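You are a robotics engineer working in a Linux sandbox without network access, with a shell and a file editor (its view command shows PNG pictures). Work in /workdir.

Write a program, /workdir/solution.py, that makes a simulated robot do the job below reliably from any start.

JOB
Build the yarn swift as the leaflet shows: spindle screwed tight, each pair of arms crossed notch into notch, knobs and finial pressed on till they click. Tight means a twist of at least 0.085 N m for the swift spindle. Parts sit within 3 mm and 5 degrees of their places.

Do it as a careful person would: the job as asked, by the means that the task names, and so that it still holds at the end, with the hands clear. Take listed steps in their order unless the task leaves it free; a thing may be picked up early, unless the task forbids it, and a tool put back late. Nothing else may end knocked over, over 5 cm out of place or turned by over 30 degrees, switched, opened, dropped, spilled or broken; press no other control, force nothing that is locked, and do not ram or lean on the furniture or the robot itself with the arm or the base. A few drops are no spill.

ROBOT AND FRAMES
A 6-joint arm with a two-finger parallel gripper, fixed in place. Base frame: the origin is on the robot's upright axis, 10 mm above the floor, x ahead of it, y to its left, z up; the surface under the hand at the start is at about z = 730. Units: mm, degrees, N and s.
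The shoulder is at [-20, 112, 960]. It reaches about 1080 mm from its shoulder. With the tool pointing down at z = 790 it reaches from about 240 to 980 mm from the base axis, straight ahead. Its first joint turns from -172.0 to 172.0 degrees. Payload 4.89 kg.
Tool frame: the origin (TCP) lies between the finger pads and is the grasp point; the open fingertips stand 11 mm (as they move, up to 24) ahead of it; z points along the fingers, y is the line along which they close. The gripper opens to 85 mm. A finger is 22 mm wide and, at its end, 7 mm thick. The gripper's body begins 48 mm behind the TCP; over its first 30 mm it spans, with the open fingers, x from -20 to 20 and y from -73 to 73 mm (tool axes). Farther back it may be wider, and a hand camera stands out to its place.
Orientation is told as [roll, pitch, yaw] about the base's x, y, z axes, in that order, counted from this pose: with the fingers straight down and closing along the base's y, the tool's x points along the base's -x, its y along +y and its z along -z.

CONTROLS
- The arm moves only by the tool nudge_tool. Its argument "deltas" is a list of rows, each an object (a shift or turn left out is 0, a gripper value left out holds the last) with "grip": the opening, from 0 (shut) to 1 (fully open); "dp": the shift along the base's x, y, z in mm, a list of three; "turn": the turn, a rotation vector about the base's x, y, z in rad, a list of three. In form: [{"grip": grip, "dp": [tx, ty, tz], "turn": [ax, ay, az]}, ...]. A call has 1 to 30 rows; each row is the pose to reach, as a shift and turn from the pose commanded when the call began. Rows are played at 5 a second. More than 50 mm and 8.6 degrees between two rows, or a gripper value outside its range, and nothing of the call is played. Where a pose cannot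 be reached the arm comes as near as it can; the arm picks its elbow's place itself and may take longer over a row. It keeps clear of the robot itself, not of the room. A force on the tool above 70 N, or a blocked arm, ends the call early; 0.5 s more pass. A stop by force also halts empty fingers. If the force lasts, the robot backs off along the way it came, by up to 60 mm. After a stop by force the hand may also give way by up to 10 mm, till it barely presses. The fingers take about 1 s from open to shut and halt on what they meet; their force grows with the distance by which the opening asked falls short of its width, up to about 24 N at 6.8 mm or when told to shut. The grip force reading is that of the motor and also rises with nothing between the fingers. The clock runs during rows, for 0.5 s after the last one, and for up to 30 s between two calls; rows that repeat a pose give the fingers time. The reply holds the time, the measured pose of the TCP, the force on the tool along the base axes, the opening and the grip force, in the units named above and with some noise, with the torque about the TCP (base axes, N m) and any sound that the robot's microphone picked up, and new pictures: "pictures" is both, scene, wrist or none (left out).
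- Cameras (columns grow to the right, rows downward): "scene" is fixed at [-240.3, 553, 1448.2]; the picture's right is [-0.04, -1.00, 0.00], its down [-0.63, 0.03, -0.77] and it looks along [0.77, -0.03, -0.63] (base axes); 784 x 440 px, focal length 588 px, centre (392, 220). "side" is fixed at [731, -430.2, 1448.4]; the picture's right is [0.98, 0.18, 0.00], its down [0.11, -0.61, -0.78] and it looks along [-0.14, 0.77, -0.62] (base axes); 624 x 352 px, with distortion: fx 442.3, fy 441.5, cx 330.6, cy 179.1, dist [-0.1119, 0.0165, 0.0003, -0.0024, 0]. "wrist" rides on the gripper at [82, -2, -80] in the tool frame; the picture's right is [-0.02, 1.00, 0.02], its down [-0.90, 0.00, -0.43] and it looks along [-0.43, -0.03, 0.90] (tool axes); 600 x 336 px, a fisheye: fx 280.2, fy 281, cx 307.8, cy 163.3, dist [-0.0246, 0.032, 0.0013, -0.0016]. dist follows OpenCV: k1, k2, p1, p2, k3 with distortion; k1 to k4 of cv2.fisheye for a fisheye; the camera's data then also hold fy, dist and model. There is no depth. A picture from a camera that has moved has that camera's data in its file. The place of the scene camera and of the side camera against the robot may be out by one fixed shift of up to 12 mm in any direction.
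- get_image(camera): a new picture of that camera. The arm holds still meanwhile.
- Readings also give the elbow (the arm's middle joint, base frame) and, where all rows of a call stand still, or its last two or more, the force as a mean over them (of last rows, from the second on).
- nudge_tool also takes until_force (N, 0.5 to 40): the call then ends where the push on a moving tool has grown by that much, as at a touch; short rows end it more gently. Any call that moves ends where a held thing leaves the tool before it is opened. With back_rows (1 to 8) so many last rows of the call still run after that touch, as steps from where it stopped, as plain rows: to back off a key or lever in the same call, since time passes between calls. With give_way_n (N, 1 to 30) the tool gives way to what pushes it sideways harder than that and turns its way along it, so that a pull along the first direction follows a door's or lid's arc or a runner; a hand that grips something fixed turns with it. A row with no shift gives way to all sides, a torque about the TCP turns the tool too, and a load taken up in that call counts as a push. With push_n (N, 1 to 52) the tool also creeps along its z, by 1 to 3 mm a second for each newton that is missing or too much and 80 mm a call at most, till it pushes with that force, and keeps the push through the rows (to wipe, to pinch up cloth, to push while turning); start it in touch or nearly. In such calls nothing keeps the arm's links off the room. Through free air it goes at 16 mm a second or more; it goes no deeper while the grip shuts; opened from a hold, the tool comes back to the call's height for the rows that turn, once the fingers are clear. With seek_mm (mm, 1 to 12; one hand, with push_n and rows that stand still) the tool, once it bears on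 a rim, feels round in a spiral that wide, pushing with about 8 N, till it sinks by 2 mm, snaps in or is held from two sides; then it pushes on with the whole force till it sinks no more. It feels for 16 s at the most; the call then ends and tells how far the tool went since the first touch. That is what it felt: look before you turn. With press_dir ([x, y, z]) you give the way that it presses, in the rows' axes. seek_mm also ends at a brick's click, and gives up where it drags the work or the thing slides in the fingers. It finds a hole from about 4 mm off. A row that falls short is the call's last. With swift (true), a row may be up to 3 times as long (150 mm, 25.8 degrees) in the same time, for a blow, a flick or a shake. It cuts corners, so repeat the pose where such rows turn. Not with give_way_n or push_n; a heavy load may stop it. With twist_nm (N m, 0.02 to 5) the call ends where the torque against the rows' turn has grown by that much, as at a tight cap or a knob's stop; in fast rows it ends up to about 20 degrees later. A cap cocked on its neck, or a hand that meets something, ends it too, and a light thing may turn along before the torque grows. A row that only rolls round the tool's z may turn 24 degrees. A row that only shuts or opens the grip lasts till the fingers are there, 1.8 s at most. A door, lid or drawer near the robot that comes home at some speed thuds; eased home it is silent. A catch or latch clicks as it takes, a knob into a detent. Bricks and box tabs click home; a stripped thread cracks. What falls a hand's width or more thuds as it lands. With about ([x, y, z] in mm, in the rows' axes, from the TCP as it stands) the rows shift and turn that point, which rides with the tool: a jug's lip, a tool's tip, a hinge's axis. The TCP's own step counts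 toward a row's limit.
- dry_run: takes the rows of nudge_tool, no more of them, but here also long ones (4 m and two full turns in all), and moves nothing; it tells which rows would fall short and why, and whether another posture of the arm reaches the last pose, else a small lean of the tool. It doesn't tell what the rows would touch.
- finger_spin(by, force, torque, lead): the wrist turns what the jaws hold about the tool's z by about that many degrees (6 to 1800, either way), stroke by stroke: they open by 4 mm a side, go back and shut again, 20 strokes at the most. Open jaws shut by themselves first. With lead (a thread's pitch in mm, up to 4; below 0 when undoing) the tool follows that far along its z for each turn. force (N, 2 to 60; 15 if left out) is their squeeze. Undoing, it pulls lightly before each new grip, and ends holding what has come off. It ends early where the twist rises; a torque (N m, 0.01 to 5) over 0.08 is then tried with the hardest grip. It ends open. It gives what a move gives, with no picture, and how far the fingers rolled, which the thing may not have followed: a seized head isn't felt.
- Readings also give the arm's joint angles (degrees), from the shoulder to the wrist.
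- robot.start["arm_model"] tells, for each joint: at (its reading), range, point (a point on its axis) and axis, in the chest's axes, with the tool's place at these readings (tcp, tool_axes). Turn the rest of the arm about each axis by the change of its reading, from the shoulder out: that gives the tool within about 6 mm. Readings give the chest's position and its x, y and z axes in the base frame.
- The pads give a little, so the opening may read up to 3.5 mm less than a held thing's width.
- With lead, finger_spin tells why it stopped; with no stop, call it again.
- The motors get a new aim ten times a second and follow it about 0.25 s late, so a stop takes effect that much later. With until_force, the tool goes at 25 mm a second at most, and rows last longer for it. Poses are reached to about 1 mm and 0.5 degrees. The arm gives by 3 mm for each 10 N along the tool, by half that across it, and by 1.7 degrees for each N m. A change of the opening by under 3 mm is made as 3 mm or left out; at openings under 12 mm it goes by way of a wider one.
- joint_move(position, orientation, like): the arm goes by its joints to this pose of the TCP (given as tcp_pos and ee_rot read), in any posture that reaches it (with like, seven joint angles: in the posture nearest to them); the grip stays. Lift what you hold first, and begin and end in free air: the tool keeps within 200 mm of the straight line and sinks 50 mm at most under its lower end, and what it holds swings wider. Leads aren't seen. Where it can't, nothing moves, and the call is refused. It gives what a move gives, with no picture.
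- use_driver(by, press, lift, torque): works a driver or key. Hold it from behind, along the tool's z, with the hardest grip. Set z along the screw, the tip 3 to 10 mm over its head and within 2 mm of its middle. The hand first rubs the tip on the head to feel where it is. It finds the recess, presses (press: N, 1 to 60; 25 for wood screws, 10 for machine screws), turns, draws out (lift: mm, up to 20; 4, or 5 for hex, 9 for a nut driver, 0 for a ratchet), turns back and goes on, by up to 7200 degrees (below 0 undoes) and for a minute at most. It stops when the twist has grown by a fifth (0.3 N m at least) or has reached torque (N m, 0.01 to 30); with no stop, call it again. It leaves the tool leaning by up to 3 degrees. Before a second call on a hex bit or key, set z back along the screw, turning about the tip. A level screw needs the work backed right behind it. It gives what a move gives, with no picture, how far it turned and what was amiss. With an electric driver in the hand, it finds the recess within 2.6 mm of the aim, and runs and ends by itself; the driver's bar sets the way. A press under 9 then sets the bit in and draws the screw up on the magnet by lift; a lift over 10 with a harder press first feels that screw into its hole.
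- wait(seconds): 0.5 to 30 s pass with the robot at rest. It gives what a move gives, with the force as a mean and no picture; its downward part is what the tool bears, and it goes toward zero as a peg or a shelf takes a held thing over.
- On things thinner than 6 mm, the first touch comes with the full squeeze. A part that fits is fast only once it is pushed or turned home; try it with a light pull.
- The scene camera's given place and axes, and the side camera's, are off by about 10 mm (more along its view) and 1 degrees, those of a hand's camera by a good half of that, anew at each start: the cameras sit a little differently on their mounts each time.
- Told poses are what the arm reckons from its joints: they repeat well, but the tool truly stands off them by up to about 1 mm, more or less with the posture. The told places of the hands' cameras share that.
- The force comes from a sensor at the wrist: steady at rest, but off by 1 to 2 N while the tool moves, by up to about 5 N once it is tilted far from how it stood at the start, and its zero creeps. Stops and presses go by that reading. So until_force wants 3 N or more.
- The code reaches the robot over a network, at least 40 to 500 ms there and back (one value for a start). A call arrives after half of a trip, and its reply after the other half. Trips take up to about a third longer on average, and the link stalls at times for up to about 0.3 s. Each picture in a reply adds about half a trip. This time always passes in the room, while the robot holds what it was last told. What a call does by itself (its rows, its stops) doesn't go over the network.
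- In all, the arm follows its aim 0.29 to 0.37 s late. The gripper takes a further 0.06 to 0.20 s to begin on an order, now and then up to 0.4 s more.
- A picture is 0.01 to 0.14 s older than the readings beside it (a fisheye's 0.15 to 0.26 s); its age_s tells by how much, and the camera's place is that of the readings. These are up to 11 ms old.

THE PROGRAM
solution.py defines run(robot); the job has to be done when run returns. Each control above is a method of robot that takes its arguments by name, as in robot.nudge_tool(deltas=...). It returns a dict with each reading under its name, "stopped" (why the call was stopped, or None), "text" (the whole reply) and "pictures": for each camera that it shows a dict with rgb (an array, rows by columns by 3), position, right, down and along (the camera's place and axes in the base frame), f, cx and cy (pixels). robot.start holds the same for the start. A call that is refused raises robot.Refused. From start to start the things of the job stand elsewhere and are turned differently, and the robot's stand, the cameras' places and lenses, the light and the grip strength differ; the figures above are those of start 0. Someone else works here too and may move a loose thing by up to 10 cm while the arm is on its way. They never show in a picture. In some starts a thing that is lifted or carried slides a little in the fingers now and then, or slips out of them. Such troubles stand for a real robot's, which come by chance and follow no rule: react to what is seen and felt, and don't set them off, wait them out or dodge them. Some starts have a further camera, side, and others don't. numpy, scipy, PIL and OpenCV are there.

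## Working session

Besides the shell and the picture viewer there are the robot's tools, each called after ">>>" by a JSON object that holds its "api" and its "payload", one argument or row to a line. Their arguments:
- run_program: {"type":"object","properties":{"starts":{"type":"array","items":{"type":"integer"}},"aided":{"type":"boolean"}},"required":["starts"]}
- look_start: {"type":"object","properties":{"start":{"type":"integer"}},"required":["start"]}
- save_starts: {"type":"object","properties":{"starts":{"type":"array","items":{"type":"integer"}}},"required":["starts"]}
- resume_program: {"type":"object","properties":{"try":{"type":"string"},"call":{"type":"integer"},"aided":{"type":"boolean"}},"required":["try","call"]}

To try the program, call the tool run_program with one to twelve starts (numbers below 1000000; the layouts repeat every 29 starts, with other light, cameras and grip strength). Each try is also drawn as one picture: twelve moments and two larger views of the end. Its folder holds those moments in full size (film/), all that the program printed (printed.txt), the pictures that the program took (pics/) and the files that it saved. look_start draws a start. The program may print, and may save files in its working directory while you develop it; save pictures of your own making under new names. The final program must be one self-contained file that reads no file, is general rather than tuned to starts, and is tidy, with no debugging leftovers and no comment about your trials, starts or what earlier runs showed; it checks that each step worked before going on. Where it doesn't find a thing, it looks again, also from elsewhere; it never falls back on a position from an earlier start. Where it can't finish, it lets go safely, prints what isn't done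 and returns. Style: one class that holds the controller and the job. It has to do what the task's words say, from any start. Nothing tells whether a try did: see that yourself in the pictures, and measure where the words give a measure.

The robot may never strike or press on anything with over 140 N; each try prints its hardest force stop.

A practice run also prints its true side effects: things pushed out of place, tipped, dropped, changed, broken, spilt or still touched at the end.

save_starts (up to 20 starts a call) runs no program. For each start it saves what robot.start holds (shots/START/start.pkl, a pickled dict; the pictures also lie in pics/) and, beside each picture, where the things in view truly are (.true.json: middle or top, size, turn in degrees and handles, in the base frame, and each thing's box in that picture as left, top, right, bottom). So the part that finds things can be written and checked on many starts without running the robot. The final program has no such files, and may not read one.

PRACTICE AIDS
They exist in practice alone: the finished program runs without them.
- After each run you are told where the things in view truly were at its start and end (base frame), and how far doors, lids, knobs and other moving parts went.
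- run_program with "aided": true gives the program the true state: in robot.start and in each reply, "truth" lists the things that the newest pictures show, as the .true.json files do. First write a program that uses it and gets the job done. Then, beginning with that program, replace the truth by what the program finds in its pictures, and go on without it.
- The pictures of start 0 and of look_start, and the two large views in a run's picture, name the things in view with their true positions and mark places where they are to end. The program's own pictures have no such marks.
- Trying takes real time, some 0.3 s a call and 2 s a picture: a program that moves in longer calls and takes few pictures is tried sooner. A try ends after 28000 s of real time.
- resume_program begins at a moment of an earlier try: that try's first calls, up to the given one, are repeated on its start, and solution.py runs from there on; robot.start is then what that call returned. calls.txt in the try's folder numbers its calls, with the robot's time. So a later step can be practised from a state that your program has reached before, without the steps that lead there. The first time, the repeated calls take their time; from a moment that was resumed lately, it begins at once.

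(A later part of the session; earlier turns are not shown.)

```bash
cd /workdir && cat src/a_head.py src/b_shapes.py
```

```text
"""Builds the yarn swift from the parts that lie on the table.

Lengths are in mm, forces in N, and angles in degrees unless they belong to a rotation vector.
"""
import itertools
import re
from functools import lru_cache, partial
from types import SimpleNamespace as Record

import cv2
import numpy as np
from scipy import fft, ndimage
from scipy.spatial.transform import Rotation

X, Y, UP = np.eye(3)
TOOL_DOWN = np.diag([-1.0, 1.0, -1.0])

# Round parts at scale 1, as (radius, height) from the underside round to the top.
PROFILES = {
    "foot": [(0, 0), (79.6, 0), (79.6, 21), (58, 32), (4, 33), (4, 45.5), (3, 46.7), (0, 46.7)],
    "spindle": [(0, 15), (4.2, 15), (4.2, 0), (18.6, 0), (18.6, 14), (15.6, 14), (15.6, 30),
                (6.9, 30), (6.9, 195.5), (4.2, 200.4), (0, 200.4)],
    "ring": [(7.6, 0), (24.9, 0), (24.9, 8), (7.6, 8)],
    "collar": [(7.6, 0), (16.9, 0), (16.9, 12), (7.6, 12)],
    "sleeve": [(7.7, 0), (13.4, 0), (13.4, 100), (7.7, 100)],
    "stave": [(0, 0), (2.5, 0), (4.4, 4), (4.4, 15), (7.4, 15), (7.4, 115), (4.4, 115),
              (4.4, 140), (2.2, 145.3), (0, 145.3)],
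    "knob": [(0, 14), (5, 14), (5, 0), (9.3, 0), (9.3, 16), (5, 21), (0, 21)],
    "finial": [(0, 14), (7, 14), (7, 0), (14, 0), (14, 21), (3, 38), (0, 38)],
}
ARM = Record(half=139.6, side=13.9, high=18.0, notch=15.0, bore=7.7, hole=5.0, reach=121.8)
RACK = Record(half=114.6, side=25.0, high=19.8)
LEAFLET = Record(half=222.0, side=158.0, high=1.0, lean=60.0)
BOXES = {"arm": ARM, "rack": RACK, "leaflet": LEAFLET}

# The ways a thing can rest on the table, as a turn from its upright pose; the usual ones first.
RESTS = {
    "foot": [(X, 0)],
    "rack": [(X, 0)],
    "arm": [(X, 0), (X, 180), (X, 90)],
    "spindle": [(Y, 93.8), (X, 0)],
    "sleeve": [(X, 0), (Y, 90)],
    "stave": [(Y, 90)],
    "ring": [(X, 0)],
    "collar": [(X, 0), (Y, 90)],
    "knob": [(X, 0), (Y, 90), (X, 180)],
    "finial": [(Y, 90), (X, 0)],
}
# Where parts stand along the rack, and how high: collar and finial are stacked on it as a prop.
RACKED = {"stave": ((-90, -30, 30, 90), 4.7), "collar": ((-90, 90), 19.8), "finial": ((-90, 90), 31.8)}
PROP_REACH = 131.0
COUNTS = {kind: 4 if kind in ("arm", "stave", "knob") else 1 for kind in RESTS}

# Round parts: the width that is held, the fingertips' height on it as it stands, and their heights as it lies.
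HOLDS = {"spindle": (13.8, 160, 50, 75, 100), "sleeve": (26.4, 81, 42, 70, 18), "stave": (14.8, 90, 62, 90, 30),
         "ring": (49.4, 1.6, 1.6), "collar": (34, 1.6, 1.6), "knob": (18.6, 2.2, 2.2), "finial": (28, 2, 2)}

# The leaflet's steps. A part's underside ends at the height "seat" over the table, after it has
# gone over or into something at the height "entry"; "quarter" counts the ends of the cross.
STEPS = [Record(kind=kind, seat=seat, entry=entry, quarter=quarter, label=label)
         for kind, seat, entry, quarters, label in (
             ("spindle", 35.2, 46.7, [0], "spindle screwed tight"),
             ("ring", 65.2, 235.6, [0], "bearing ring"),
             ("arm", 73.2, 235.6, [0, 1], "lower arm"),
             ("sleeve", 91.2, 235.6, [0], "sleeve"),
             ("stave", 76.2, 91.2, [0, 2, 1, 3], "stave"),
             ("arm", 191.2, 235.6, [0, 1], "upper arm"),
             ("knob", 209.9, 221.5, [0, 2, 1, 3], "knob"),
             ("collar", 209.2, 235.6, [0], "collar"),
             ("finial", 223.0, 235.6, [0], "finial pressed on"))
         for quarter in quarters]
THREAD = Record(length=8.0, lead=1.25, torque=0.125)
PRESS = Record(force=45.0, sink=8.5)

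# How far a fit may stray from its first guess: three shifts and three turns.
FLAT = (20, 20, 0.5, 0.2, 0.2, 20)
LOOSE = (20, 20, 8, 10, 10, 20)
SEATED = (1, 1, 0.5, 1, 1, 5)

# Brightness and two colour differences from red, green and blue.
OPPONENT = np.array([[1 / 3, 1.7, 0.7], [1 / 3, -1.7, 0.7], [1 / 3, 0, -1.4]], np.float32)
# A part's tint: the first of two colour channels exceeds the second by at least this factor.
TINTS = {"knob": (0, 1, 1.7), "collar": (2, 0, 1.0), "ring": (0, 2, 1.5), "finial": (0, 2, 1.5),
         "sleeve": (0, 2, 1.3), "stave": (0, 2, 1.3)}

# The arm: where its first joint stands, and the lengths of its links.
LINKS = Record(base=np.array([60.0, 0.0, 960.0]), upper=425.0, fore=392.0,
               aside=134.0, wrist=100.0, hand=242.0)
FULL_OPENING = 85.0
PLAN_STEP = 2.0
TABLE_HEIGHT = 740.0
GIVE = 0.3
CRUISE = 120.0
TRAVEL_MARGIN = 18.0
RELEASE = 12.0
NOTHING = np.inf, None
Setback = RuntimeError


def unit(v):
    return v / np.maximum(np.linalg.norm(v, axis=-1, keepdims=True), 1e-9)


def cross(a, b):
    return np.array([a[1] * b[2] - a[2] * b[1], a[2] * b[0] - a[0] * b[2], a[0] * b[1] - a[1] * b[0]])


def turn(axis, degrees):
    return cv2.Rodrigues(np.asarray(axis, float) * np.radians(degrees))[0]


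def twist(vector):
    return cv2.Rodrigues(np.array(vector, float))[0]


def twist_of(matrix):
    return Rotation.from_matrix(matrix).as_rotvec()


def swing(a, b):
    """The smallest rotation that takes the direction a to the direction b."""
    axis = cross(a, b)
    return twist(unit(axis) * np.arctan2(np.linalg.norm(axis), a @ b))


def angle(a, b):
    return np.degrees(np.arctan2(np.linalg.norm(cross(a, b)), a @ b))


def heading(v):
    return np.degrees(np.arctan2(v[1], v[0]))


def wrap(degrees, period=360.0):
    return (degrees + period / 2) % period - period / 2


def apart(a, b):
    return np.linalg.norm((np.asarray(a)[..., :2] - np.asarray(b)[..., :2]), axis=-1)


def pose(p, R):
    return Record(p=np.array(p, float), R=R)


def compose(a, b):
    return pose(a.p + a.R @ b.p, a.R @ b.R)


def inverse(a):
    return pose(-a.R.T @ a.p, a.R.T)


def moved(thing, to):
    """A copy of a thing, or of a pose, at another pose."""
    return Record(**{**vars(thing), "p": to.p, "R": to.R})


def shifted(thing, step):
    return moved(thing, pose(thing.p + step, thing.R))


def spun(thing, rotation, pivot):
    return moved(thing, pose(pivot + rotation @ (thing.p - pivot), rotation @ thing.R))


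def world(thing, points):
    return thing.p + thing.scale * np.asarray(points) @ thing.R.T


def local(thing, points):
    return (points - thing.p) @ thing.R / thing.scale


def middle(thing):
    return world(thing, bounds(thing.kind).mean(0))


def extent(thing):
    """The radius of a ball round the thing."""
    return thing.scale * np.linalg.norm(np.ptp(bounds(thing.kind), axis=0)) / 2


def holes(arm):
    return world(arm, [[way * ARM.reach, 0, ARM.high / 2] for way in (1, -1)])


def upright(thing):
    return abs(thing.R[2, 2]) > 0.9


def merit(thing):
    return thing.score


def best_of(fits):
    best = max(fits, key=merit, default=None)
    if best is None:
        raise Setback("the pictures show nothing of the shape that is looked for")
    return best


def certain(thing):
    return thing.shown > 30 and thing.score > (0.33 if thing.kind == "spindle" else 0.45)


def refuted(thing):
    return thing.shown > 40 and thing.score < (0.22 if thing.kind == "spindle" else 0.33)


def lowest(thing):
    return world(thing, creases(thing.kind)[0])[:, 2].min()


@lru_cache(None)
def bounds(kind):
    if kind in PROFILES:
        radius, high = np.max(PROFILES[kind], axis=0)
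        return np.array([[-radius, -radius, 0], [radius, radius, high]], float)
    box = BOXES[kind]
    return np.array([[-box.half, -box.side, 0], [box.half, box.side, box.high]])


@lru_cache(None)
def section(kind):
    """Signed distance to a round part's profile, four cells to the mm, with 4 mm of border."""
    radius, _, high = bounds(kind)[1]
    solid = np.zeros((int(4 * high) + 33, int(4 * radius) + 17), np.uint8)
    cv2.fillPoly(solid, [np.round(4 * (np.array(PROFILES[kind]) + [0, 4])).astype(np.int32)], 1)
    return (ndimage.distance_transform_edt(1 - solid) - ndimage.distance_transform_edt(solid)) / 4


def box_gap(cloud, boxes):
    """How near a cloud, which is a row each of x, y and z, comes to some boxes; up to 30 mm."""
    boxes = np.float32(boxes).reshape(-1, 2, 3, 1)
    low, high = boxes[:, 0], boxes[:, 1]
    cloud = cloud.compress(((cloud > low.min(0) - 30) & (cloud < high.max(0) + 30)).all(0), 1)
    over = np.maximum(low - cloud, cloud - high)
    gaps = np.sqrt((np.maximum(over, 0) ** 2).sum(1)) + np.minimum(over.max(1), 0)
    return float(gaps.min(initial=30))


def cloud_of(things):
    return np.float32(np.vstack([np.zeros((0, 3))] + [world(t, skin(t.kind)) for t in things])).T.copy()


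def seen_from(frame, cloud):
    return np.float32(frame.R.T) @ (cloud - np.float32(frame.p)[:, None])


def gap_to(thing, cloud):
    return box_gap(seen_from(thing, cloud), thing.scale * bounds(thing.kind))


def inside(kind, points, depth):
    """Which points, given in the part's own frame, lie that deep in its material."""
    x, y, z = np.abs(points[..., 0]), points[..., 1], points[..., 2]
    if kind in PROFILES:
        field = section(kind)
        rows = np.clip(4 * z + 16.5, 0, field.shape[0] - 1).astype(int)
        cols = np.minimum(4 * np.hypot(x, y) + 0.5, field.shape[1] - 1).astype(int)
        return field[rows, cols] < -depth
    half, side, high = bounds(kind)[1] - depth
    solid = (x < half) & (np.abs(y) < side) & (z < high) & (z > depth)
    if kind == "arm":
        solid &= (x > ARM.notch + depth) | (z < ARM.high / 2 - depth)
        solid &= np.hypot(x, y) > ARM.bore + depth
        solid &= np.hypot(x - ARM.reach, y) > ARM.hole + depth
    return solid


@lru_cache(None)
def creases(kind):
    """Points on a part's sharp edges, with the edge's direction and its two faces' normals."""
    found = []

    def circle(centre, radius, first, second):
        around = np.linspace(0, 2 * np.pi, int(12 + 1.2 * radius), endpoint=False)
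        out = np.c_[np.cos(around), np.sin(around), 0 * around]
        found.append([centre + radius * out, np.cross(UP, out),
                      first[0] * out + first[1] * UP, second[0] * out + second[1] * UP])

    def line(a, b, first, second):
        count = 3 + int(np.linalg.norm(b - a) / 7)
        points = a + np.outer((np.arange(count) + 0.5) / count, b - a)
        found.append([points] + [np.tile(v, (count, 1)) for v in (unit(b - a), first, second)])

    def corners(polygon):
        polygon = np.array(polygon, float)
        ahead = np.roll(polygon, -1, axis=0)
        normals = unit(ahead - polygon)[:, ::-1] * [1, -1]
        return zip(polygon, ahead, np.roll(normals, 1, axis=0), normals)

    if kind in PROFILES:
        for (radius, high), _, before, after in corners(PROFILES[kind]):
            if radius > 0:
                circle(high * UP, radius, before, after)
        return np.concatenate(found, axis=1)
    half, side, high = bounds(kind)[1]
    polygon = [(-half, high), (-half, 0), (half, 0), (half, high)]
    if kind == "arm":
        polygon += [(ARM.notch, high), (ARM.notch, high / 2),
                    (-ARM.notch, high / 2), (-ARM.notch, high)]
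        for x, radius, top in ((0, ARM.bore, high / 2), (ARM.reach, ARM.hole, high),
                               (-ARM.reach, ARM.hole, high)):
            circle(x * X, radius, (-1, 0), (0, -1))
            circle(x * X + top * UP, radius, (-1, 0), (0, 1))
    for corner in corners(polygon):
        a, b, before, after = (v[0] * X + v[1] * UP for v in corner)
        line(a - side * Y, a + side * Y, before, after)
        for way in (Y, -Y):
            line(a + side * way, b + side * way, after, way)
    return np.concatenate(found, axis=1)


def contour(kind, eye):
    """Edges that face an eye in the part's frame: points, directions, and outward normals.

    The normal is zero where the part lies on both sides of the edge.
    """
    points, along, first, second = creases(kind)
    sight = unit(eye - points)
    a, b = (first * sight).sum(1), (second * sight).sum(1)
    rim = a * b < 0
    fold = (np.minimum(a, b) > 0.2) & ((first * second).sum(1) < 0.5)
    keep = rim | fold
    found = [[points[keep], along[keep], (unit(first + second) * rim[:, None])[keep]]]
    profile = np.array(PROFILES.get(kind, []), float)
    for (r0, h0), (r1, h1) in zip(profile[:-1], profile[1:]):
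        if h1 <= h0:
            continue
        cosine = (r0 + (r1 - r0) * (eye[2] - h0) / (h1 - h0)) / max(np.hypot(*eye[:2]), 1e-6)
        if abs(cosine) >= 1:
            continue
        count = 1 + int(min((h1 - h0) / 1.7, 8 + (h1 - h0) / 8))
        share = (np.arange(count) + 0.5) / count
        for way in (1, -1):
            around = np.arctan2(eye[1], eye[0]) + way * np.arccos(cosine)
            out = np.array([np.cos(around), np.sin(around), 0])
            run = (r1 - r0) * out + (h1 - h0) * UP
            found.append([r0 * out + h0 * UP + np.outer(share, run), np.tile(unit(run), (count, 1)),
                          np.tile(unit((h1 - h0) * out - (r1 - r0) * UP), (count, 1))])
    return np.concatenate(found, axis=1)


def screened(kind, points, eye):
    """Which points the part hides from the eye, all in the part's frame."""
    low, high = bounds(kind)
    ray = eye - points + 1e-9
    a, b = (low - points) / ray, (high - points) / ray
    enter = np.maximum(np.minimum(a, b).max(1), 0)
    leave = np.minimum(np.maximum(a, b).min(1), 1)
    hit = enter < leave
    if hit.any():
        steps = enter[hit, None] + (leave - enter)[hit, None] * np.linspace(0.02, 0.98, 25) ** 1.5
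        marched = points[hit, None] + steps[..., None] * ray[hit, None]
        hit[hit] = inside(kind, marched, 0.45).any(1)
    return hit


@lru_cache(None)
def skin(kind):
    """Points spread over a part's surface."""
    if kind in BOXES:
        low, high = bounds(kind)
        step = {"arm": 7, "rack": 10, "leaflet": 14}[kind]
        axes = [np.linspace(a, b, int((b - a) / step) + 2) for a, b in zip(low, high)]
        points = np.stack(np.meshgrid(*axes), -1).reshape(-1, 3)
        outer = (np.abs(points) == high).any(1)
        return points[outer]
    rings = []
    profile = np.array(PROFILES[kind], float)
    step = 9 if kind == "foot" else 5
    for a, b in zip(profile[:-1], profile[1:]):
        for radius, high in np.linspace(a, b, int(np.linalg.norm(b - a) / 9) + 2):
            around = np.linspace(0, 2 * np.pi, int(2 * np.pi * radius / step) + 3, endpoint=False)
            rings.append(np.c_[radius * np.cos(around), radius * np.sin(around), high + 0 * around])
    return np.unique(np.concatenate(rings).round(2), axis=0)
```

```bash
cd /workdir && cat src/e_vision.py src/f_find.py
```

```text
    # Seeing: outlines of the known shapes are laid over the hand camera's pictures.

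    def snap(self):
        self.view = self.view_of(self.robot.get_image(camera="wrist")["pictures"]["wrist"])
        return self.view

    def view_of(self, picture):
        axes = np.c_[picture["right"], picture["down"], picture["along"]]
        view = Record(lens=picture, tool=self.tool, opening=self.opening,
                      held=[self.in_hand()] if self.held else [],
                      told=pose(picture["position"], Rotation.from_matrix(axes).as_matrix()),
                      image=picture["rgb"].astype(np.float32) @ OPPONENT)
        self.mount_camera(view)
        return view

    def mount_camera(self, view):
        """Gives a view the camera's corrected pose and the mask of pixels free of the hand."""
        camera = compose(view.told, self.mount)
        view.p, view.R = camera.p, camera.R
        rows, cols = view.image.shape[:2]
        free = np.zeros((rows, cols), np.uint8)
        cv2.circle(free, (cols // 2, rows // 2), int(0.46 * cols), 1, -1)
        for corners in hand_corners(view.opening)[:5].reshape(-1, 8, 3):
            pixels = project(view, view.tool.p + corners @ view.tool.R.T)
            cv2.fillConvexPoly(free, cv2.convexHull(np.int32(pixels.round())), 0)
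        border = np.ones((7, 7) if self.calibrated else (31, 31), np.uint8)
        view.free = np.float32(cv2.erode(free, border))
        view.free[[0, 1, 2, -3, -2, -1]] = 0

    @staticmethod
    def nearest_views(thing, views, count=4, share=0.3):
        points = world(thing, creases(thing.kind)[0][::5])
        showing = [v for v in views if sample(v.free, project(v, points)).mean() > share]
        return sorted(showing, key=lambda v: np.linalg.norm(v.p - middle(thing)))[:count]

    @staticmethod
    def outline(thing, view, others):
        """The points of a thing's contour that a view can show, in the thing's frame."""
        eye = local(thing, view.p)
        points, along, outward = contour(thing.kind, eye)
        places = world(thing, points)
        shown = ~screened(thing.kind, points, eye)
        whole = shown.sum()
        shown &= sample(view.free, project(view, places)) > 0.99
        sight = middle(thing) - view.p
        for other in others:
            offset = middle(other) - view.p
            miss = offset - sight * np.clip(offset @ sight / (sight @ sight), 0, 1)
            if shown.any() and np.linalg.norm(miss) < extent(other) + extent(thing):
                shown[shown] = ~screened(other.kind, local(other, places[shown]), local(other, view.p))
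        return Record(points=points[shown], along=along[shown], outward=outward[shown],
                      share=shown.sum() / max(whole, 1))

    @staticmethod
    def edges(thing, view, outline, reach):
        """For each outline point, the offset in pixels to the picture's edge and its strength."""
        places = world(thing, outline.points)
        pixels = project(view, places)
        slopes = np.stack([project(view, places + 0.1 * e) - pixels for e in np.eye(3)], 1) * 10
        tangent = unit(np.einsum("ni,nij->nj", outline.along @ thing.R.T, slopes))
        normal = tangent[:, ::-1] * [1, -1]
        steps = np.arange(-reach - 1.5, reach + 1.6, 0.5)
        across = pixels[:, None] + steps[:, None] * normal[:, None]
        left, right = (sample(view.image, across + way * tangent[:, None]) for way in (-0.75, 0.75))
        line = (left + right) / 2
        light = line[:, 2:-2, 0].mean(1, keepdims=True) + 30
        rise = np.linalg.norm(line[:, 4:] + line[:, 3:-1] - line[:, 1:-3] - line[:, :-4], axis=2) / 2 / light
        skew = np.linalg.norm(left - right, axis=2)[:, 2:-2] / light
        steps = steps[2:-2]
        clean = np.maximum(rise - 0.7 * skew, 0)
        clean[:, 1:-1] *= (rise[:, 1:-1] >= rise[:, 2:]) & (rise[:, 1:-1] > rise[:, :-2])
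        clean[:, [0, -1]] = 0
        best = np.clip((np.sqrt(clean) * np.exp(-0.5 * (steps / reach) ** 2)).argmax(1), 1, len(steps) - 2)
        each = np.arange(len(best))
        before, peak, after = (rise[each, best + k] for k in (-1, 0, 1))
        fine = np.clip((before - after) / np.minimum(before - 2 * peak + after, -1e-9), -1, 1)
        return Record(places=places, offset=steps[best] + fine / 4,
                      strength=np.clip((clean[each, best] - 0.02) / 0.08, 0, 1),
                      slope=np.einsum("nij,nj->ni", slopes, normal))

    def others(self, thing, more=()):
        return [t for t in (*self.things, *more) if t.name != thing.name]

    def outlines(self, thing, views):
        pairs = [(view, self.outline(thing, view, self.others(thing, view.held))) for view in views]
        return [(view, outline) for view, outline in pairs if len(outline.points) >= 6]

    def fit(self, guess, views, reaches, give=FLAT, frame=np.eye(3)):
        """A copy of a thing, moved till its outline lies on the pictures' edges."""
        thing = guess
        stray = np.zeros(6)
        basis = np.kron(np.eye(2), frame)
        stiffness = basis @ np.diag(np.r_[give[:3], np.radians(give[3:])] ** -2.0) @ basis.T
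        for count, reach in enumerate(reaches):
            if count % 3 == 0:
                outlines = self.outlines(thing, views)
            normal, pull, pivot = stiffness.copy(), -stiffness @ stray, middle(thing)
            for view, outline in outlines:
                found = self.edges(thing, view, outline, reach)
                slope = np.c_[found.slope, np.cross(found.places - pivot, found.slope)]
                weight = 0.2 * found.strength / (1 + (found.offset / (0.3 * reach)) ** 2)
                normal += slope.T @ (slope * weight[:, None])
                pull += slope.T @ (weight * found.offset)
            step = np.linalg.solve(normal, pull)
            stray += step
            thing = spun(thing, twist(step[3:]), pivot)
            thing.p += step[:3]
        return self.rate(thing, views)

    def rate(self, thing, views):
        """A copy of a thing with its score, the share of its outline that lies on edges."""
        proof = [np.zeros(4)]
        for view, outline in self.outlines(thing, views):
            found = self.edges(thing, view, outline, 2)
            slack = np.maximum(0.9, 0.6 * np.linalg.norm(found.slope, axis=1))
            proof.append(found.strength * np.exp(-(found.offset / slack) ** 2))
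        proof = np.concatenate(proof)
        thing = moved(thing, thing)
        thing.score, thing.shown = proof.mean(), len(proof) - 4
        return thing

    def colour(self, thing, views):
        """A thing's red, green and blue, taken just within its outline."""
        values = [np.zeros((1, 3))]
        for view, outline in self.outlines(thing, views):
            within = (outline.points - 3.5 * outline.outward)[outline.outward.any(1)]
            if len(within):
                values.append(sample(view.lens["rgb"], project(view, world(thing, within))))
        return np.median(np.concatenate(values), axis=0) + 1.0

    def calibrate(self, things, views, reaches):
        """Fits the camera's mount, the table's height and the parts' scale with the things' poses."""
        size = 8 + 6 * len(things)
        for reach in reaches:
            gives = [np.r_[4, 4, 4, np.radians([0.6] * 3), 0.1, 20]]
            for thing in things:
                give = LOOSE if thing.kind in ("spindle", "finial") else (20, 20, 0.02, 0.01, 0.01, 20)
                gives.append(np.r_[give[:3], np.radians(give[3:])])
            normal, pull = np.diag(np.concatenate(gives) ** -2.0), np.zeros(size)
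            pull[:6] = -normal[:6, :6] @ np.r_[self.mount.p, twist_of(self.mount.R)]
            anchors = [np.append(middle(thing)[:2], self.table) for thing in things]
            for k, (thing, anchor) in enumerate(zip(things, anchors)):
                index = np.r_[0:8, 8 + 6 * k:14 + 6 * k]
                near = [v for v in views if np.linalg.norm(v.p - anchor) < 470]
                for view, outline in self.outlines(thing, near):
                    found = self.edges(thing, view, outline, reach)
                    g, lever = found.slope, found.places - anchor
                    slope = np.c_[-g @ view.R, -np.cross(found.places - view.p, g) @ view.R,
                                  (lever * g).sum(1), g[:, 2], g, np.cross(lever, g)]
                    weight = 0.2 * found.strength / (1 + (found.offset / (0.3 * reach)) ** 2)
                    normal[np.ix_(index, index)] += slope.T @ (slope * weight[:, None])
                    pull[index] += slope.T @ (weight * found.offset)
            step = np.linalg.solve(normal, pull)
            self.mount = compose(self.mount, pose(step[:3], twist(step[3:6])))
            self.scale *= 1 + step[6]
            self.table += step[7]
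            for thing, anchor, own in zip(things, anchors, step[8:].reshape(-1, 6)):
                thing.p = anchor + (1 + step[6]) * twist(own[3:]) @ (thing.p - anchor) + own[:3] + step[7] * UP
                thing.R, thing.scale = twist(own[3:]) @ thing.R, self.scale
            for view in views:
                self.mount_camera(view)

    # Finding: the pictures are drawn as a plan of the table and searched for each shape.

    def resting(self, kind, rest, yaw, place):
        """A thing that rests on the table with its middle over a place."""
        thing = Record(kind=kind, name=next(self.names), step=None, p=np.zeros(3),
                       R=turn(UP, yaw) @ turn(*rest), scale=1.0 if kind == "leaflet" else self.scale)
        thing.p = np.append(place[:2] - middle(thing)[:2], self.table - lowest(thing))
        return thing

    @staticmethod
    def plan_of(views, centre, radius):
        ticks = np.arange(-radius, radius, PLAN_STEP)
        return Record(views=views, xs=centre[0] + ticks, ys=centre[1] + ticks, levels={})

    def level(self, plan, height):
        """The plan at a height over the table: its colours, and its edges as doubled angles."""
        height = 6 * round(height / 6)
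        if height not in plan.levels:
            shape = len(plan.xs), len(plan.ys)
            edges, colours = np.zeros(shape, np.complex64), np.zeros(shape + (3,), np.float32)
            total = np.full(shape, 1e-3, np.float32)
            for view in plan.views:
                rows = np.flatnonzero(np.abs(plan.xs - view.p[0]) < 440)
                cols = np.flatnonzero(np.abs(plan.ys - view.p[1]) < 440)
                if min(len(rows), len(cols)) < 3:
                    continue
                window = slice(rows[0], rows[-1] + 1), slice(cols[0], cols[-1] + 1)
                points = np.stack(np.broadcast_arrays(plan.xs[rows, None], plan.ys[cols], self.table + height), -1)
                pixels = project(view, points)
                seamless = cv2.morphologyEx(view.lens["rgb"], cv2.MORPH_CLOSE, np.ones((3, 3), np.uint8))
                seen = sample(cv2.GaussianBlur(np.float32(seamless), (0, 0), 0.6) @ OPPONENT, pixels)
                rise = cv2.Sobel(seen, -1, 0, 1) + 1j * cv2.Sobel(seen, -1, 1, 0)
                doubled = (rise * rise).sum(2) / (4 * (seen[..., 0] + 30)) ** 2
                steep = (view.p[2] - self.table - height) / np.linalg.norm(points - view.p, axis=-1)
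                weight = (sample(view.free, pixels) > 0.99) * np.float32(np.maximum(steep, 0)) ** 10
                edges[window] += weight * doubled / (np.abs(doubled) + 0.08 ** 2)
                colours[window] += weight[..., None] * seen
                total[window] += weight
            plan.levels[height] = Record(edges=edges / total, colours=colours / total[..., None])
        return plan.levels[height]

    def unclaimed(self, plan):
        """The cells of a plan that lie on the table and that no known thing covers."""
        free = np.zeros((len(plan.xs), len(plan.ys)), np.uint8)

        def fill(points, value):
            cells = (points[:, 1::-1] - [plan.ys[0], plan.xs[0]]) / PLAN_STEP
            cv2.fillConvexPoly(free, cv2.convexHull(np.int32(cells.round())), value)

        fill(self.top, 1)
        for thing in self.things:
            points = world(thing, skin(thing.kind))
            if thing.kind == "leaflet":
                fill(np.r_[points, points + 500 * thing.R[:, 1]], 0)
            elif lowest(thing) < self.table + 25:
                fill(points, 0)
        return cv2.erode(free, np.ones((3, 3), np.uint8))

    @staticmethod
    def matches(plan, field, points, values, yaws, order, count):
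        """The best (match, yaw, place) of a pattern of points in a plan's field.

        The pattern's values turn along with it, by the given multiple of its yaw.
        """
        shape = [fft.next_fast_len(n + int(np.abs(points).max() / PLAN_STEP)) for n in field.shape]
        spectrum = fft.fft2(np.complex64(field), shape)
        best, best_yaw = np.full(field.shape, -np.inf), np.zeros(field.shape)
        for yaw in yaws:
            cells = np.round(-points @ turn(UP, yaw)[:2, :2].T / PLAN_STEP).astype(int)
            pattern = np.zeros(shape, np.complex64)
            np.add.at(pattern, tuple(cells.T), np.conj(values * np.exp(1j * order * np.radians(yaw))))
            match = fft.ifft2(spectrum * fft.fft2(pattern)).real[:field.shape[0], :field.shape[1]]
            best_yaw[match > best] = yaw
            best = np.maximum(best, match)
        peaks = np.argwhere(best == ndimage.maximum_filter(best, 9))
        peaks = peaks[np.argsort(-best[tuple(peaks.T)])[:count]]
        return [(best[i, j] / len(points), best_yaw[i, j], np.array([plan.xs[i], plan.ys[j]])) for i, j in peaks]

    def guesses(self, plan, kind, rest, count):
        """Likely poses of a thing that rests in the given way."""
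        model = self.resting(kind, rest, 0, np.zeros(2))
        eye = local(model, np.array([0.1, 0.1, 2500]))
        points, along, _ = contour(kind, eye)
        shown = ~screened(kind, points, eye)
        points, along = world(model, points[shown]), along[shown] @ model.R.T
        height = np.median(points[:, 2])
        level = np.abs(points[:, 2] - height) < 12
        points, along = points[level], along[level]
        field = self.level(plan, height - self.table).edges * self.unclaimed(plan)
        span = 180 if kind in ("arm", "rack", "sleeve") else 360
        yaws = [0] if kind in PROFILES and upright(model) else np.arange(0, span, min(20, 380 / extent(model)))
        field = ndimage.gaussian_filter(field, 1.0 if extent(model) > 60 else 0.4)
        values = (along[:, 1] - 1j * along[:, 0]) ** 2
        found = self.matches(plan, field, points[:, :2], values, yaws, 2, count)
        return [self.resting(kind, rest, yaw, place) for match, yaw, place in found if match > 0.08]

    def find_top(self, plan):
        """The corners of the table top, which is the widest field of one hue."""
        colours = self.level(plan, 0).colours
        hues = colours[..., 1:] / (colours[..., :1] + 1)
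        quarter = len(hues) // 4
        usual = np.median(hues[quarter:-quarter, quarter:-quarter], axis=(0, 1))
        alike = np.linalg.norm(hues - usual, axis=-1) < 0.3 * np.linalg.norm(usual)
        fields, _ = ndimage.label(ndimage.binary_opening(alike, iterations=8))
        cells = np.argwhere(fields == 1 + np.bincount(fields.ravel())[1:].argmax())
        return cv2.convexHull(np.int32(cells))[:, 0] * PLAN_STEP + [plan.xs[0], plan.ys[0]]

    def find_leaflet(self, plan, facing):
        """The leaflet stands where a long straight edge parts the table from a paler field."""
        colours = self.level(plan, 0).colours
        warmth = colours[..., 2] / (colours[..., 0] + 1)
        seen = colours[..., 0] > 5
        pale = np.clip(np.median(warmth[seen]) - warmth, 0, 0.4) * seen
        along = np.arange(-LEAFLET.half - 60, LEAFLET.half + 60, 4)
        points = np.array([(x, y) for x in (-20, -8, 8, 20) for y in along])
        within = (points[:, 0] > 0) & (np.abs(points[:, 1]) < LEAFLET.half)
        found = []
        yaws = facing + np.arange(-50, 50, 1.5)
        for _, yaw, place in self.matches(plan, pale, points, within - within.mean(), yaws, 0, 3):
            place = place + turn(UP, yaw)[:2, 0] * LEAFLET.side * np.cos(np.radians(LEAFLET.lean))
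            guess = self.resting("leaflet", (X, LEAFLET.lean), yaw - 90, place)
            views = self.nearest_views(guess, plan.views, 5, 0.15)
            guess = self.fit(guess, views, (8, 6, 4))
            slid = [self.rate(shifted(guess, way * guess.R[:, 0]), views)
                    for way in range(-360, 360, 3)]
            found.append(self.fit(best_of(slid), views, (4, 3, 2)))
        return best_of(found)

    def find_foot(self, plan):
        """Finds the foot, which tells the parts' scale and the table's height."""
        found = []
        for self.scale in (0.92, 0.97, 1.02, 1.07):
            found += [self.fit(guess, self.nearest_views(guess, plan.views), (8, 6, 4, 3, 2), (20, 20, 20, 0.1, 0.1, 1))
                      for guess in self.guesses(plan, "foot", (X, 0), 2)]
        foot = best_of(found)
        self.scale, self.table = foot.scale, foot.p[2]
        return foot

    def examine(self, guess, views):
        """The best fit of a loose thing, tried also the other way round."""
        centre = middle(guess)
        starts = [guess]
        if guess.kind == "arm":
            starts.append(spun(guess, turn(guess.R[:, 0], 180), centre))
        elif guess.kind in ("stave", "knob", "finial") and not upright(guess):
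            yaws = (180,) if guess.kind == "stave" else (-30, 30, 180)
            starts += [spun(guess, turn(UP, yaw), centre) for yaw in yaws]
        elif guess.kind == "spindle" and not upright(guess):
            side = unit(np.cross(UP, guess.R[:, 2]))
            starts += [shifted(guess, way * side) for way in (-7, -4, -2, 2, 4, 7)]
        best = best_of(self.fit(start, views, (6, 5, 4, 3, 2, 2)) for start in starts)
        if best.score > 0.2 and extent(best) > 50 and best.kind not in ("foot", "rack"):
            propped = self.fit(best, views, (5, 4, 3, 2, 2, 2), LOOSE)
            if propped.score > best.score + 0.06 and lowest(propped) > self.table - 2:
                return propped
        return best

    def plausible(self, thing, views):
        """Whether a fit has its part's tint and takes no other thing's room."""
        first, second, factor = TINTS.get(thing.kind, (0, 0, 0))
        colour = self.colour(thing, views)
        points = world(thing, skin(thing.kind))
        return thing.shown > 30 and colour[first] > factor * colour[second] and not any(
            inside(other.kind, local(other, points), -0.5).mean() > 0.3 for other in self.others(thing))

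    def all_of(self, kind):
        return [thing for thing in self.things if thing.kind == kind]

    def built(self, kind=None):
        return [thing for thing in self.things if thing.step and kind in (None, thing.kind)]

    def loose(self, kind):
        return [thing for thing in self.all_of(kind) if not thing.step]

    def missing(self, kind):
        return COUNTS[kind] - len(self.all_of(kind)) - bool(self.held and self.held.kind == kind)

    def note(self, thing):
        self.things = self.others(thing) + [thing]

    def search(self, plan, kinds=tuple(RESTS)):
        """Adds the missing things that a plan shows, and returns the doubtful finds."""
        doubtful = []
        for kind in filter(self.missing, kinds):
            guesses = self.racked(kind) if kind in RACKED else []
            for rest in RESTS[kind]:
                guesses += self.guesses(plan, kind, rest, self.missing(kind) + min(10, 2 * len(plan.views)))
            found = [self.examine(guess, self.nearest_views(guess, plan.views)) for guess in guesses]
            for thing in sorted(found, key=merit, reverse=True):
                if self.missing(kind) and thing.score > 0.22 \
                        and self.plausible(thing, self.nearest_views(thing, plan.views)):
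                    (self.things if certain(thing) else doubtful).append(thing)
        return sorted(doubtful, key=merit, reverse=True)

    def racked(self, kind):
        """Parts as they would stand in or on the rack."""
        spots, height = RACKED[kind]
        return [shifted(self.resting(kind, (X, 0), 0, world(rack, spot * X)), height * self.scale * UP)
                for rack in self.all_of("rack") for spot in spots]
```

```bash
cd /workdir && cat src/h_track.py src/d_motion.py src/k_run.py
```

```text
    # Keeping track of where everything is.

    def survey(self, aside=0, slant=0):
        """Views of the whole table from above."""
        views, cloud = [], cloud_of(self.things)
        way = 1 if bearing(self.tool.p) < self.facing else -1
        for radius, count, pitch in ((470, 5, 12), (630, 7, 12), (790, 7, 0)):
            for toward in self.facing + aside + way * np.linspace(-40, 40, count):
                poses = [pose(polar(toward, radius + 3 * slant, self.table + height),
                              tool_axes(toward, pitch - slant)) for height in (290, 330)]
                poses = [tool for tool in poses if self.clearance(tool, FULL_OPENING, cloud) > 25]
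                if poses:
                    self.travel(poses[0], None if self.held else FULL_OPENING)
                    views.append(self.snap())
            way = -way
        return views

    def table_plan(self, views):
        return self.plan_of(views, polar(self.facing, 680, 0), 700)

    def explore(self):
        """Finds the things on the table, and calibrates the hand camera on them."""
        self.things, self.top = [], None
        views = self.survey(3 * self.setbacks)
        plan = self.table_plan(views)
        self.top = self.find_top(plan)
        self.things = [self.find_foot(plan)]
        self.calibrate(self.things, views, (5, 4, 3, 2, 2))
        self.search(self.table_plan(views), ("rack", "arm"))
        self.calibrated = True
        self.calibrate(self.things, views, (4, 3, 2, 2))
        if len(self.things) < 3:
            raise Setback("the parts were not found")
        plan = self.table_plan(views)
        self.note(self.find_leaflet(plan, self.facing))
        self.search(plan)
        close = self.look(self.foot(), 5, 190)
        self.foot().p[2] = self.table
        firm = [thing for thing in self.things if thing.kind in ("foot", "arm", "ring", "collar", "knob")]
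        self.calibrate(firm, views + close, (12, 10, 7, 5, 4, 3, 2, 2, 2))
        self.log("close foot", self.rate(self.foot(), close).score)
        if not certain(self.rate(self.foot(), close)):
            raise Setback("the foot is no longer where it was seen")
        self.things = firm
        plan = self.table_plan(views + close)
        self.note(self.find_leaflet(plan, self.facing))
        self.look_closer(self.search(plan))

    def the(self, kind):
        if self.missing(kind):
            self.hunt(kind)
        return self.all_of(kind)[0]

    def foot(self):
        return self.the("foot")

    def look_closer(self, doubtful):
        for kind in RESTS:
            for guess in [thing for thing in doubtful if thing.kind == kind][:2]:
                if self.missing(kind) and self.vantage(guess, 200, []):
                    self.search(self.plan_of(self.look(guess), middle(guess), 200))

    def look_round(self, thing):
        """Looks for a missing thing near the place where it last was."""
        if self.missing(thing.kind):
            self.look_closer(self.search(self.plan_of(self.look(thing, 3, 310), middle(thing), 350)))

    def hunt(self, kind):
        """Looks for a missing thing all over the table."""
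        for aside, slant in ((0, 0), (6, 22), (-6, 12)):
            self.look_closer(self.search(self.table_plan(self.survey(aside, slant))))
            if not self.missing(kind):
                return
        if not self.loose(kind):
            raise Setback(f"no {kind} is to be seen")

    def update(self, views, subject):
        """Fits the loose things that new views show anew, and looks for those that have gone."""
        gone = []
        for thing in [t for t in self.things if not t.step and t.kind != "leaflet"]:
            near = [view for view in self.nearest_views(thing, views, 5, 0.5)
                    if np.linalg.norm(view.p - thing.p) < 480]
            if thing.name == subject.name:
                fitted = self.examine(thing, views)
            else:
                fitted = self.fit(thing, near, (5, 4, 3, 2))
                if not refuted(fitted) and fitted.score < self.rate(thing, near).score + 0.3:
                    continue
            if certain(fitted):
                self.note(fitted)
            elif refuted(fitted) or thing.name == subject.name:
                self.things = self.others(thing)
                gone.append(thing)
        self.search(self.plan_of(views, middle(subject), 300))
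        for thing in gone:
            self.look_round(thing)
        if self.built() and apart(self.foot().p, self.axis()) > 6:
            self.shift_swift((self.foot().p - self.axis()) * [1, 1, 0])

    def axis(self):
        """The point on the table over which the swift stands."""
        for spindle in self.built("spindle"):
            return spindle.p - spindle.step.seat * self.scale * UP
        return self.foot().p

    def shift_swift(self, step):
        for thing in self.built():
            self.note(shifted(thing, step))

    def spin_swift(self, degrees):
        self.cross_yaw += degrees
        for thing in self.built():
            self.note(spun(thing, turn(UP, degrees), self.axis()))

    def review(self, subject, distance=200):
        """Looks at a thing, or at a place on the swift, and brings what is known up to date."""
        views = self.look(subject, 2, distance)
        self.update(views, subject)
        if subject.step:
            self.gauge(views)
        return views

    def gauge(self, views):
        """Measures where the swift stands, how its cross is turned and how its staves lean."""
        for spindle in self.built("spindle"):
            fitted = self.fit(spindle, views, (6, 4, 3, 2), (1, 1, 0.5, 0.01, 0.01, 1))
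            if certain(fitted):
                self.shift_swift((fitted.p - spindle.p) * (1 if apart(fitted.p, spindle.p) > 2 else 0.5))
        arms = [self.rate(arm, views) for arm in self.built("arm")]
        if not arms:
            return
        arm, fits = max(arms, key=lambda thing: thing.shown), []
        for yaw in sorted(np.arange(-45, 45, 2.5), key=abs):
            fits.append(self.fit(spun(arm, turn(UP, yaw), self.axis()), views, (6, 4, 3, 2), SEATED))
            if fits[-1].score > 0.55:
                break
        best = best_of(fits)
        self.spin_swift(wrap(heading(best.R[:, 0]) - heading(arm.R[:, 0])) * certain(best))
        for thing in self.built("arm") + self.built("stave") + self.built("knob"):
            near = [view for view in views if np.linalg.norm(view.p - middle(thing)) < 330]
            fitted = self.fit(thing, near, (5, 4, 3, 2), SEATED)
            if certain(fitted):
                self.note(fitted)


class YarnSwift:
    """Drives the robot, keeps track of the things on the table, and builds the swift."""

    def __init__(self, robot):
        self.robot = robot
        self.names = itertools.count()
        self.things = []
        self.held = None
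        self.sounds = []
        self.fast = set()
        self.rack_home = None
        self.view = None
        self.mount = pose(np.zeros(3), np.eye(3))
        self.calibrated = False
        self.scale, self.table, self.top = 1.0, TABLE_HEIGHT, None
        self.cross_yaw = self.roomy_yaw = 0.0
        self.setbacks = 0
        scene = robot.start["pictures"]["scene"]
        eye, sight = np.array(scene["position"]), np.array(scene["along"])
        self.facing = bearing(eye + sight * (self.table - eye[2]) / sight[2])
        self.read(robot.start)
        self.aim = self.tool

    # Moving: "aim" is the pose that was commanded, "tool" the one that was measured.

    def read(self, reply):
        axes = Rotation.from_euler("xyz", reply["ee_rot"], degrees=True).as_matrix() @ TOOL_DOWN
        self.tool = pose(reply["tcp_pos"], axes)
        self.opening = float(reply["width"])
        self.force = np.array(reply.get("mean force", reply["contact_force"]), float)
        self.sounds += re.findall("snap|pop", str(reply.get("heard")))
        return reply["stopped"]

    def play(self, poses, opening=None, touch=None):
        """Runs through poses, one to a row. True if that ended at a touch of the given force."""
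        for first in range(0, len(poses), 30):
            part = poses[first:first + 30]
            rows = [{"dp": (to.p - self.aim.p).tolist(), "turn": twist_of(to.R @ self.aim.R.T).tolist()}
                    for to in part]
            if opening is not None:
                rows[0]["grip"] = float(min(opening / FULL_OPENING, 1))
            guard = {"until_force": touch} if touch else {}
            stopped = self.read(self.robot.nudge_tool(deltas=rows, **guard))
            if stopped and touch and "as was asked" in stopped:
                way = unit(part[-1].p - self.aim.p)
                reached = self.tool.p - GIVE * self.force
                last = min([self.aim] + part, key=lambda to: np.linalg.norm(to.p - reached))
                self.aim = shifted(last, way * (way @ (reached - last.p)))
                return True
            if stopped:
                self.read(self.robot.wait(seconds=0.5))
                self.aim = self.tool
                raise Setback(stopped)
            self.aim = part[-1]
        return False

    def glide(self, to, step=12, touch=None):
        return self.play(straight(self.aim, to, step) + [to], touch=touch)

    def rise(self, height, step=12):
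        self.glide(shifted(self.aim, height * UP), step)

    def grip(self, opening):
        self.play([self.aim], opening)

    def settle(self, to):
        """In free air, takes out what the tool stands off the pose that it was sent to."""
        for _ in range(3):
            shift, rotation = self.tool.p - self.aim.p, twist_of(self.tool.R @ self.aim.R.T)
            if np.linalg.norm(shift) < 1.2 and np.linalg.norm(rotation) < 0.016:
                self.aim = pose(self.aim.p + shift / 4, twist(rotation / 4) @ self.aim.R)
                return
            self.read(self.robot.wait(seconds=0.5))
            self.aim = self.tool
            if np.linalg.norm(to.p - self.tool.p) > 15:
                raise Setback("the arm fell short of its aim")
            self.glide(to, 5)

    def travel(self, to, opening=None):
        """Goes to a pose through free air."""
        stations = self.route(to, max(self.opening, opening or 0))
        poses = []
        for a, b in zip(stations, stations[1:]):
            poses += curve(a, b, 30, 7)
            poses += poses[-1:] * 2
        self.play(poses, opening)
        self.settle(to)
        self.check_hold()

    def in_hand(self, tool=None):
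        """The held thing in the base frame; self.held has its pose in the tool's frame."""
        return moved(self.held, compose(tool or self.tool, self.held))

    def tool_for(self, place):
        return compose(place, inverse(self.held))

    def check_hold(self):
        if self.held and self.opening < self.held.width / 2:
            raise Setback(f"the {self.held.kind} has left the fingers")

    # The job as a whole.

    def recover(self):
        """Lifts the hand clear after a setback; after a second one it also frees the fingers."""
        lost = self.held if self.held and self.opening < self.held.width / 2 else None
        if lost or not self.held:
            self.held = None
            self.grip(self.opening + 8)
        self.glide(shifted(self.aim, 30 * UP), 5, touch=15)
        if lost:
            self.look_round(self.resting(lost.kind, RESTS[lost.kind][0], 0, self.tool.p))
        elif self.held and self.setbacks > 1:
            self.put_aside()

    def withdraw(self):
        self.travel(pose(polar(self.facing, 450, self.table + 420), tool_axes(self.facing)))

    def persist(self, action):
        """Does something, again after each setback. True if it was done."""
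        for self.setbacks in range(8):
            try:
                if self.setbacks:
                    self.recover()
                action()
                return True
            except (Setback, self.robot.Refused) as setback:
                print(f"Setback: {setback}.")
        return False

    def run(self):
        left = [(step.label, partial(self.build, step)) for step in STEPS]
        left[-2:-2] = [("knobs pressed on", self.press_knobs), ("prop cleared away", self.clear_prop)]
        if self.persist(self.explore):
            self.cross_yaw = self.roomy_yaw = self.choose_cross_yaw()
            while left and self.persist(left[0][1]):
                left.pop(0)
        if left:
            self.persist(self.clear_prop)
        self.persist(self.withdraw)
        undone = [part.step.label for part in self.built("spindle") if part.name not in self.fast]
        undone += [label for label, _ in left]
        print("Not done: " + ", ".join(undone) if undone else "The swift is built.")


def run(robot):
    YarnSwift(robot).run()
```

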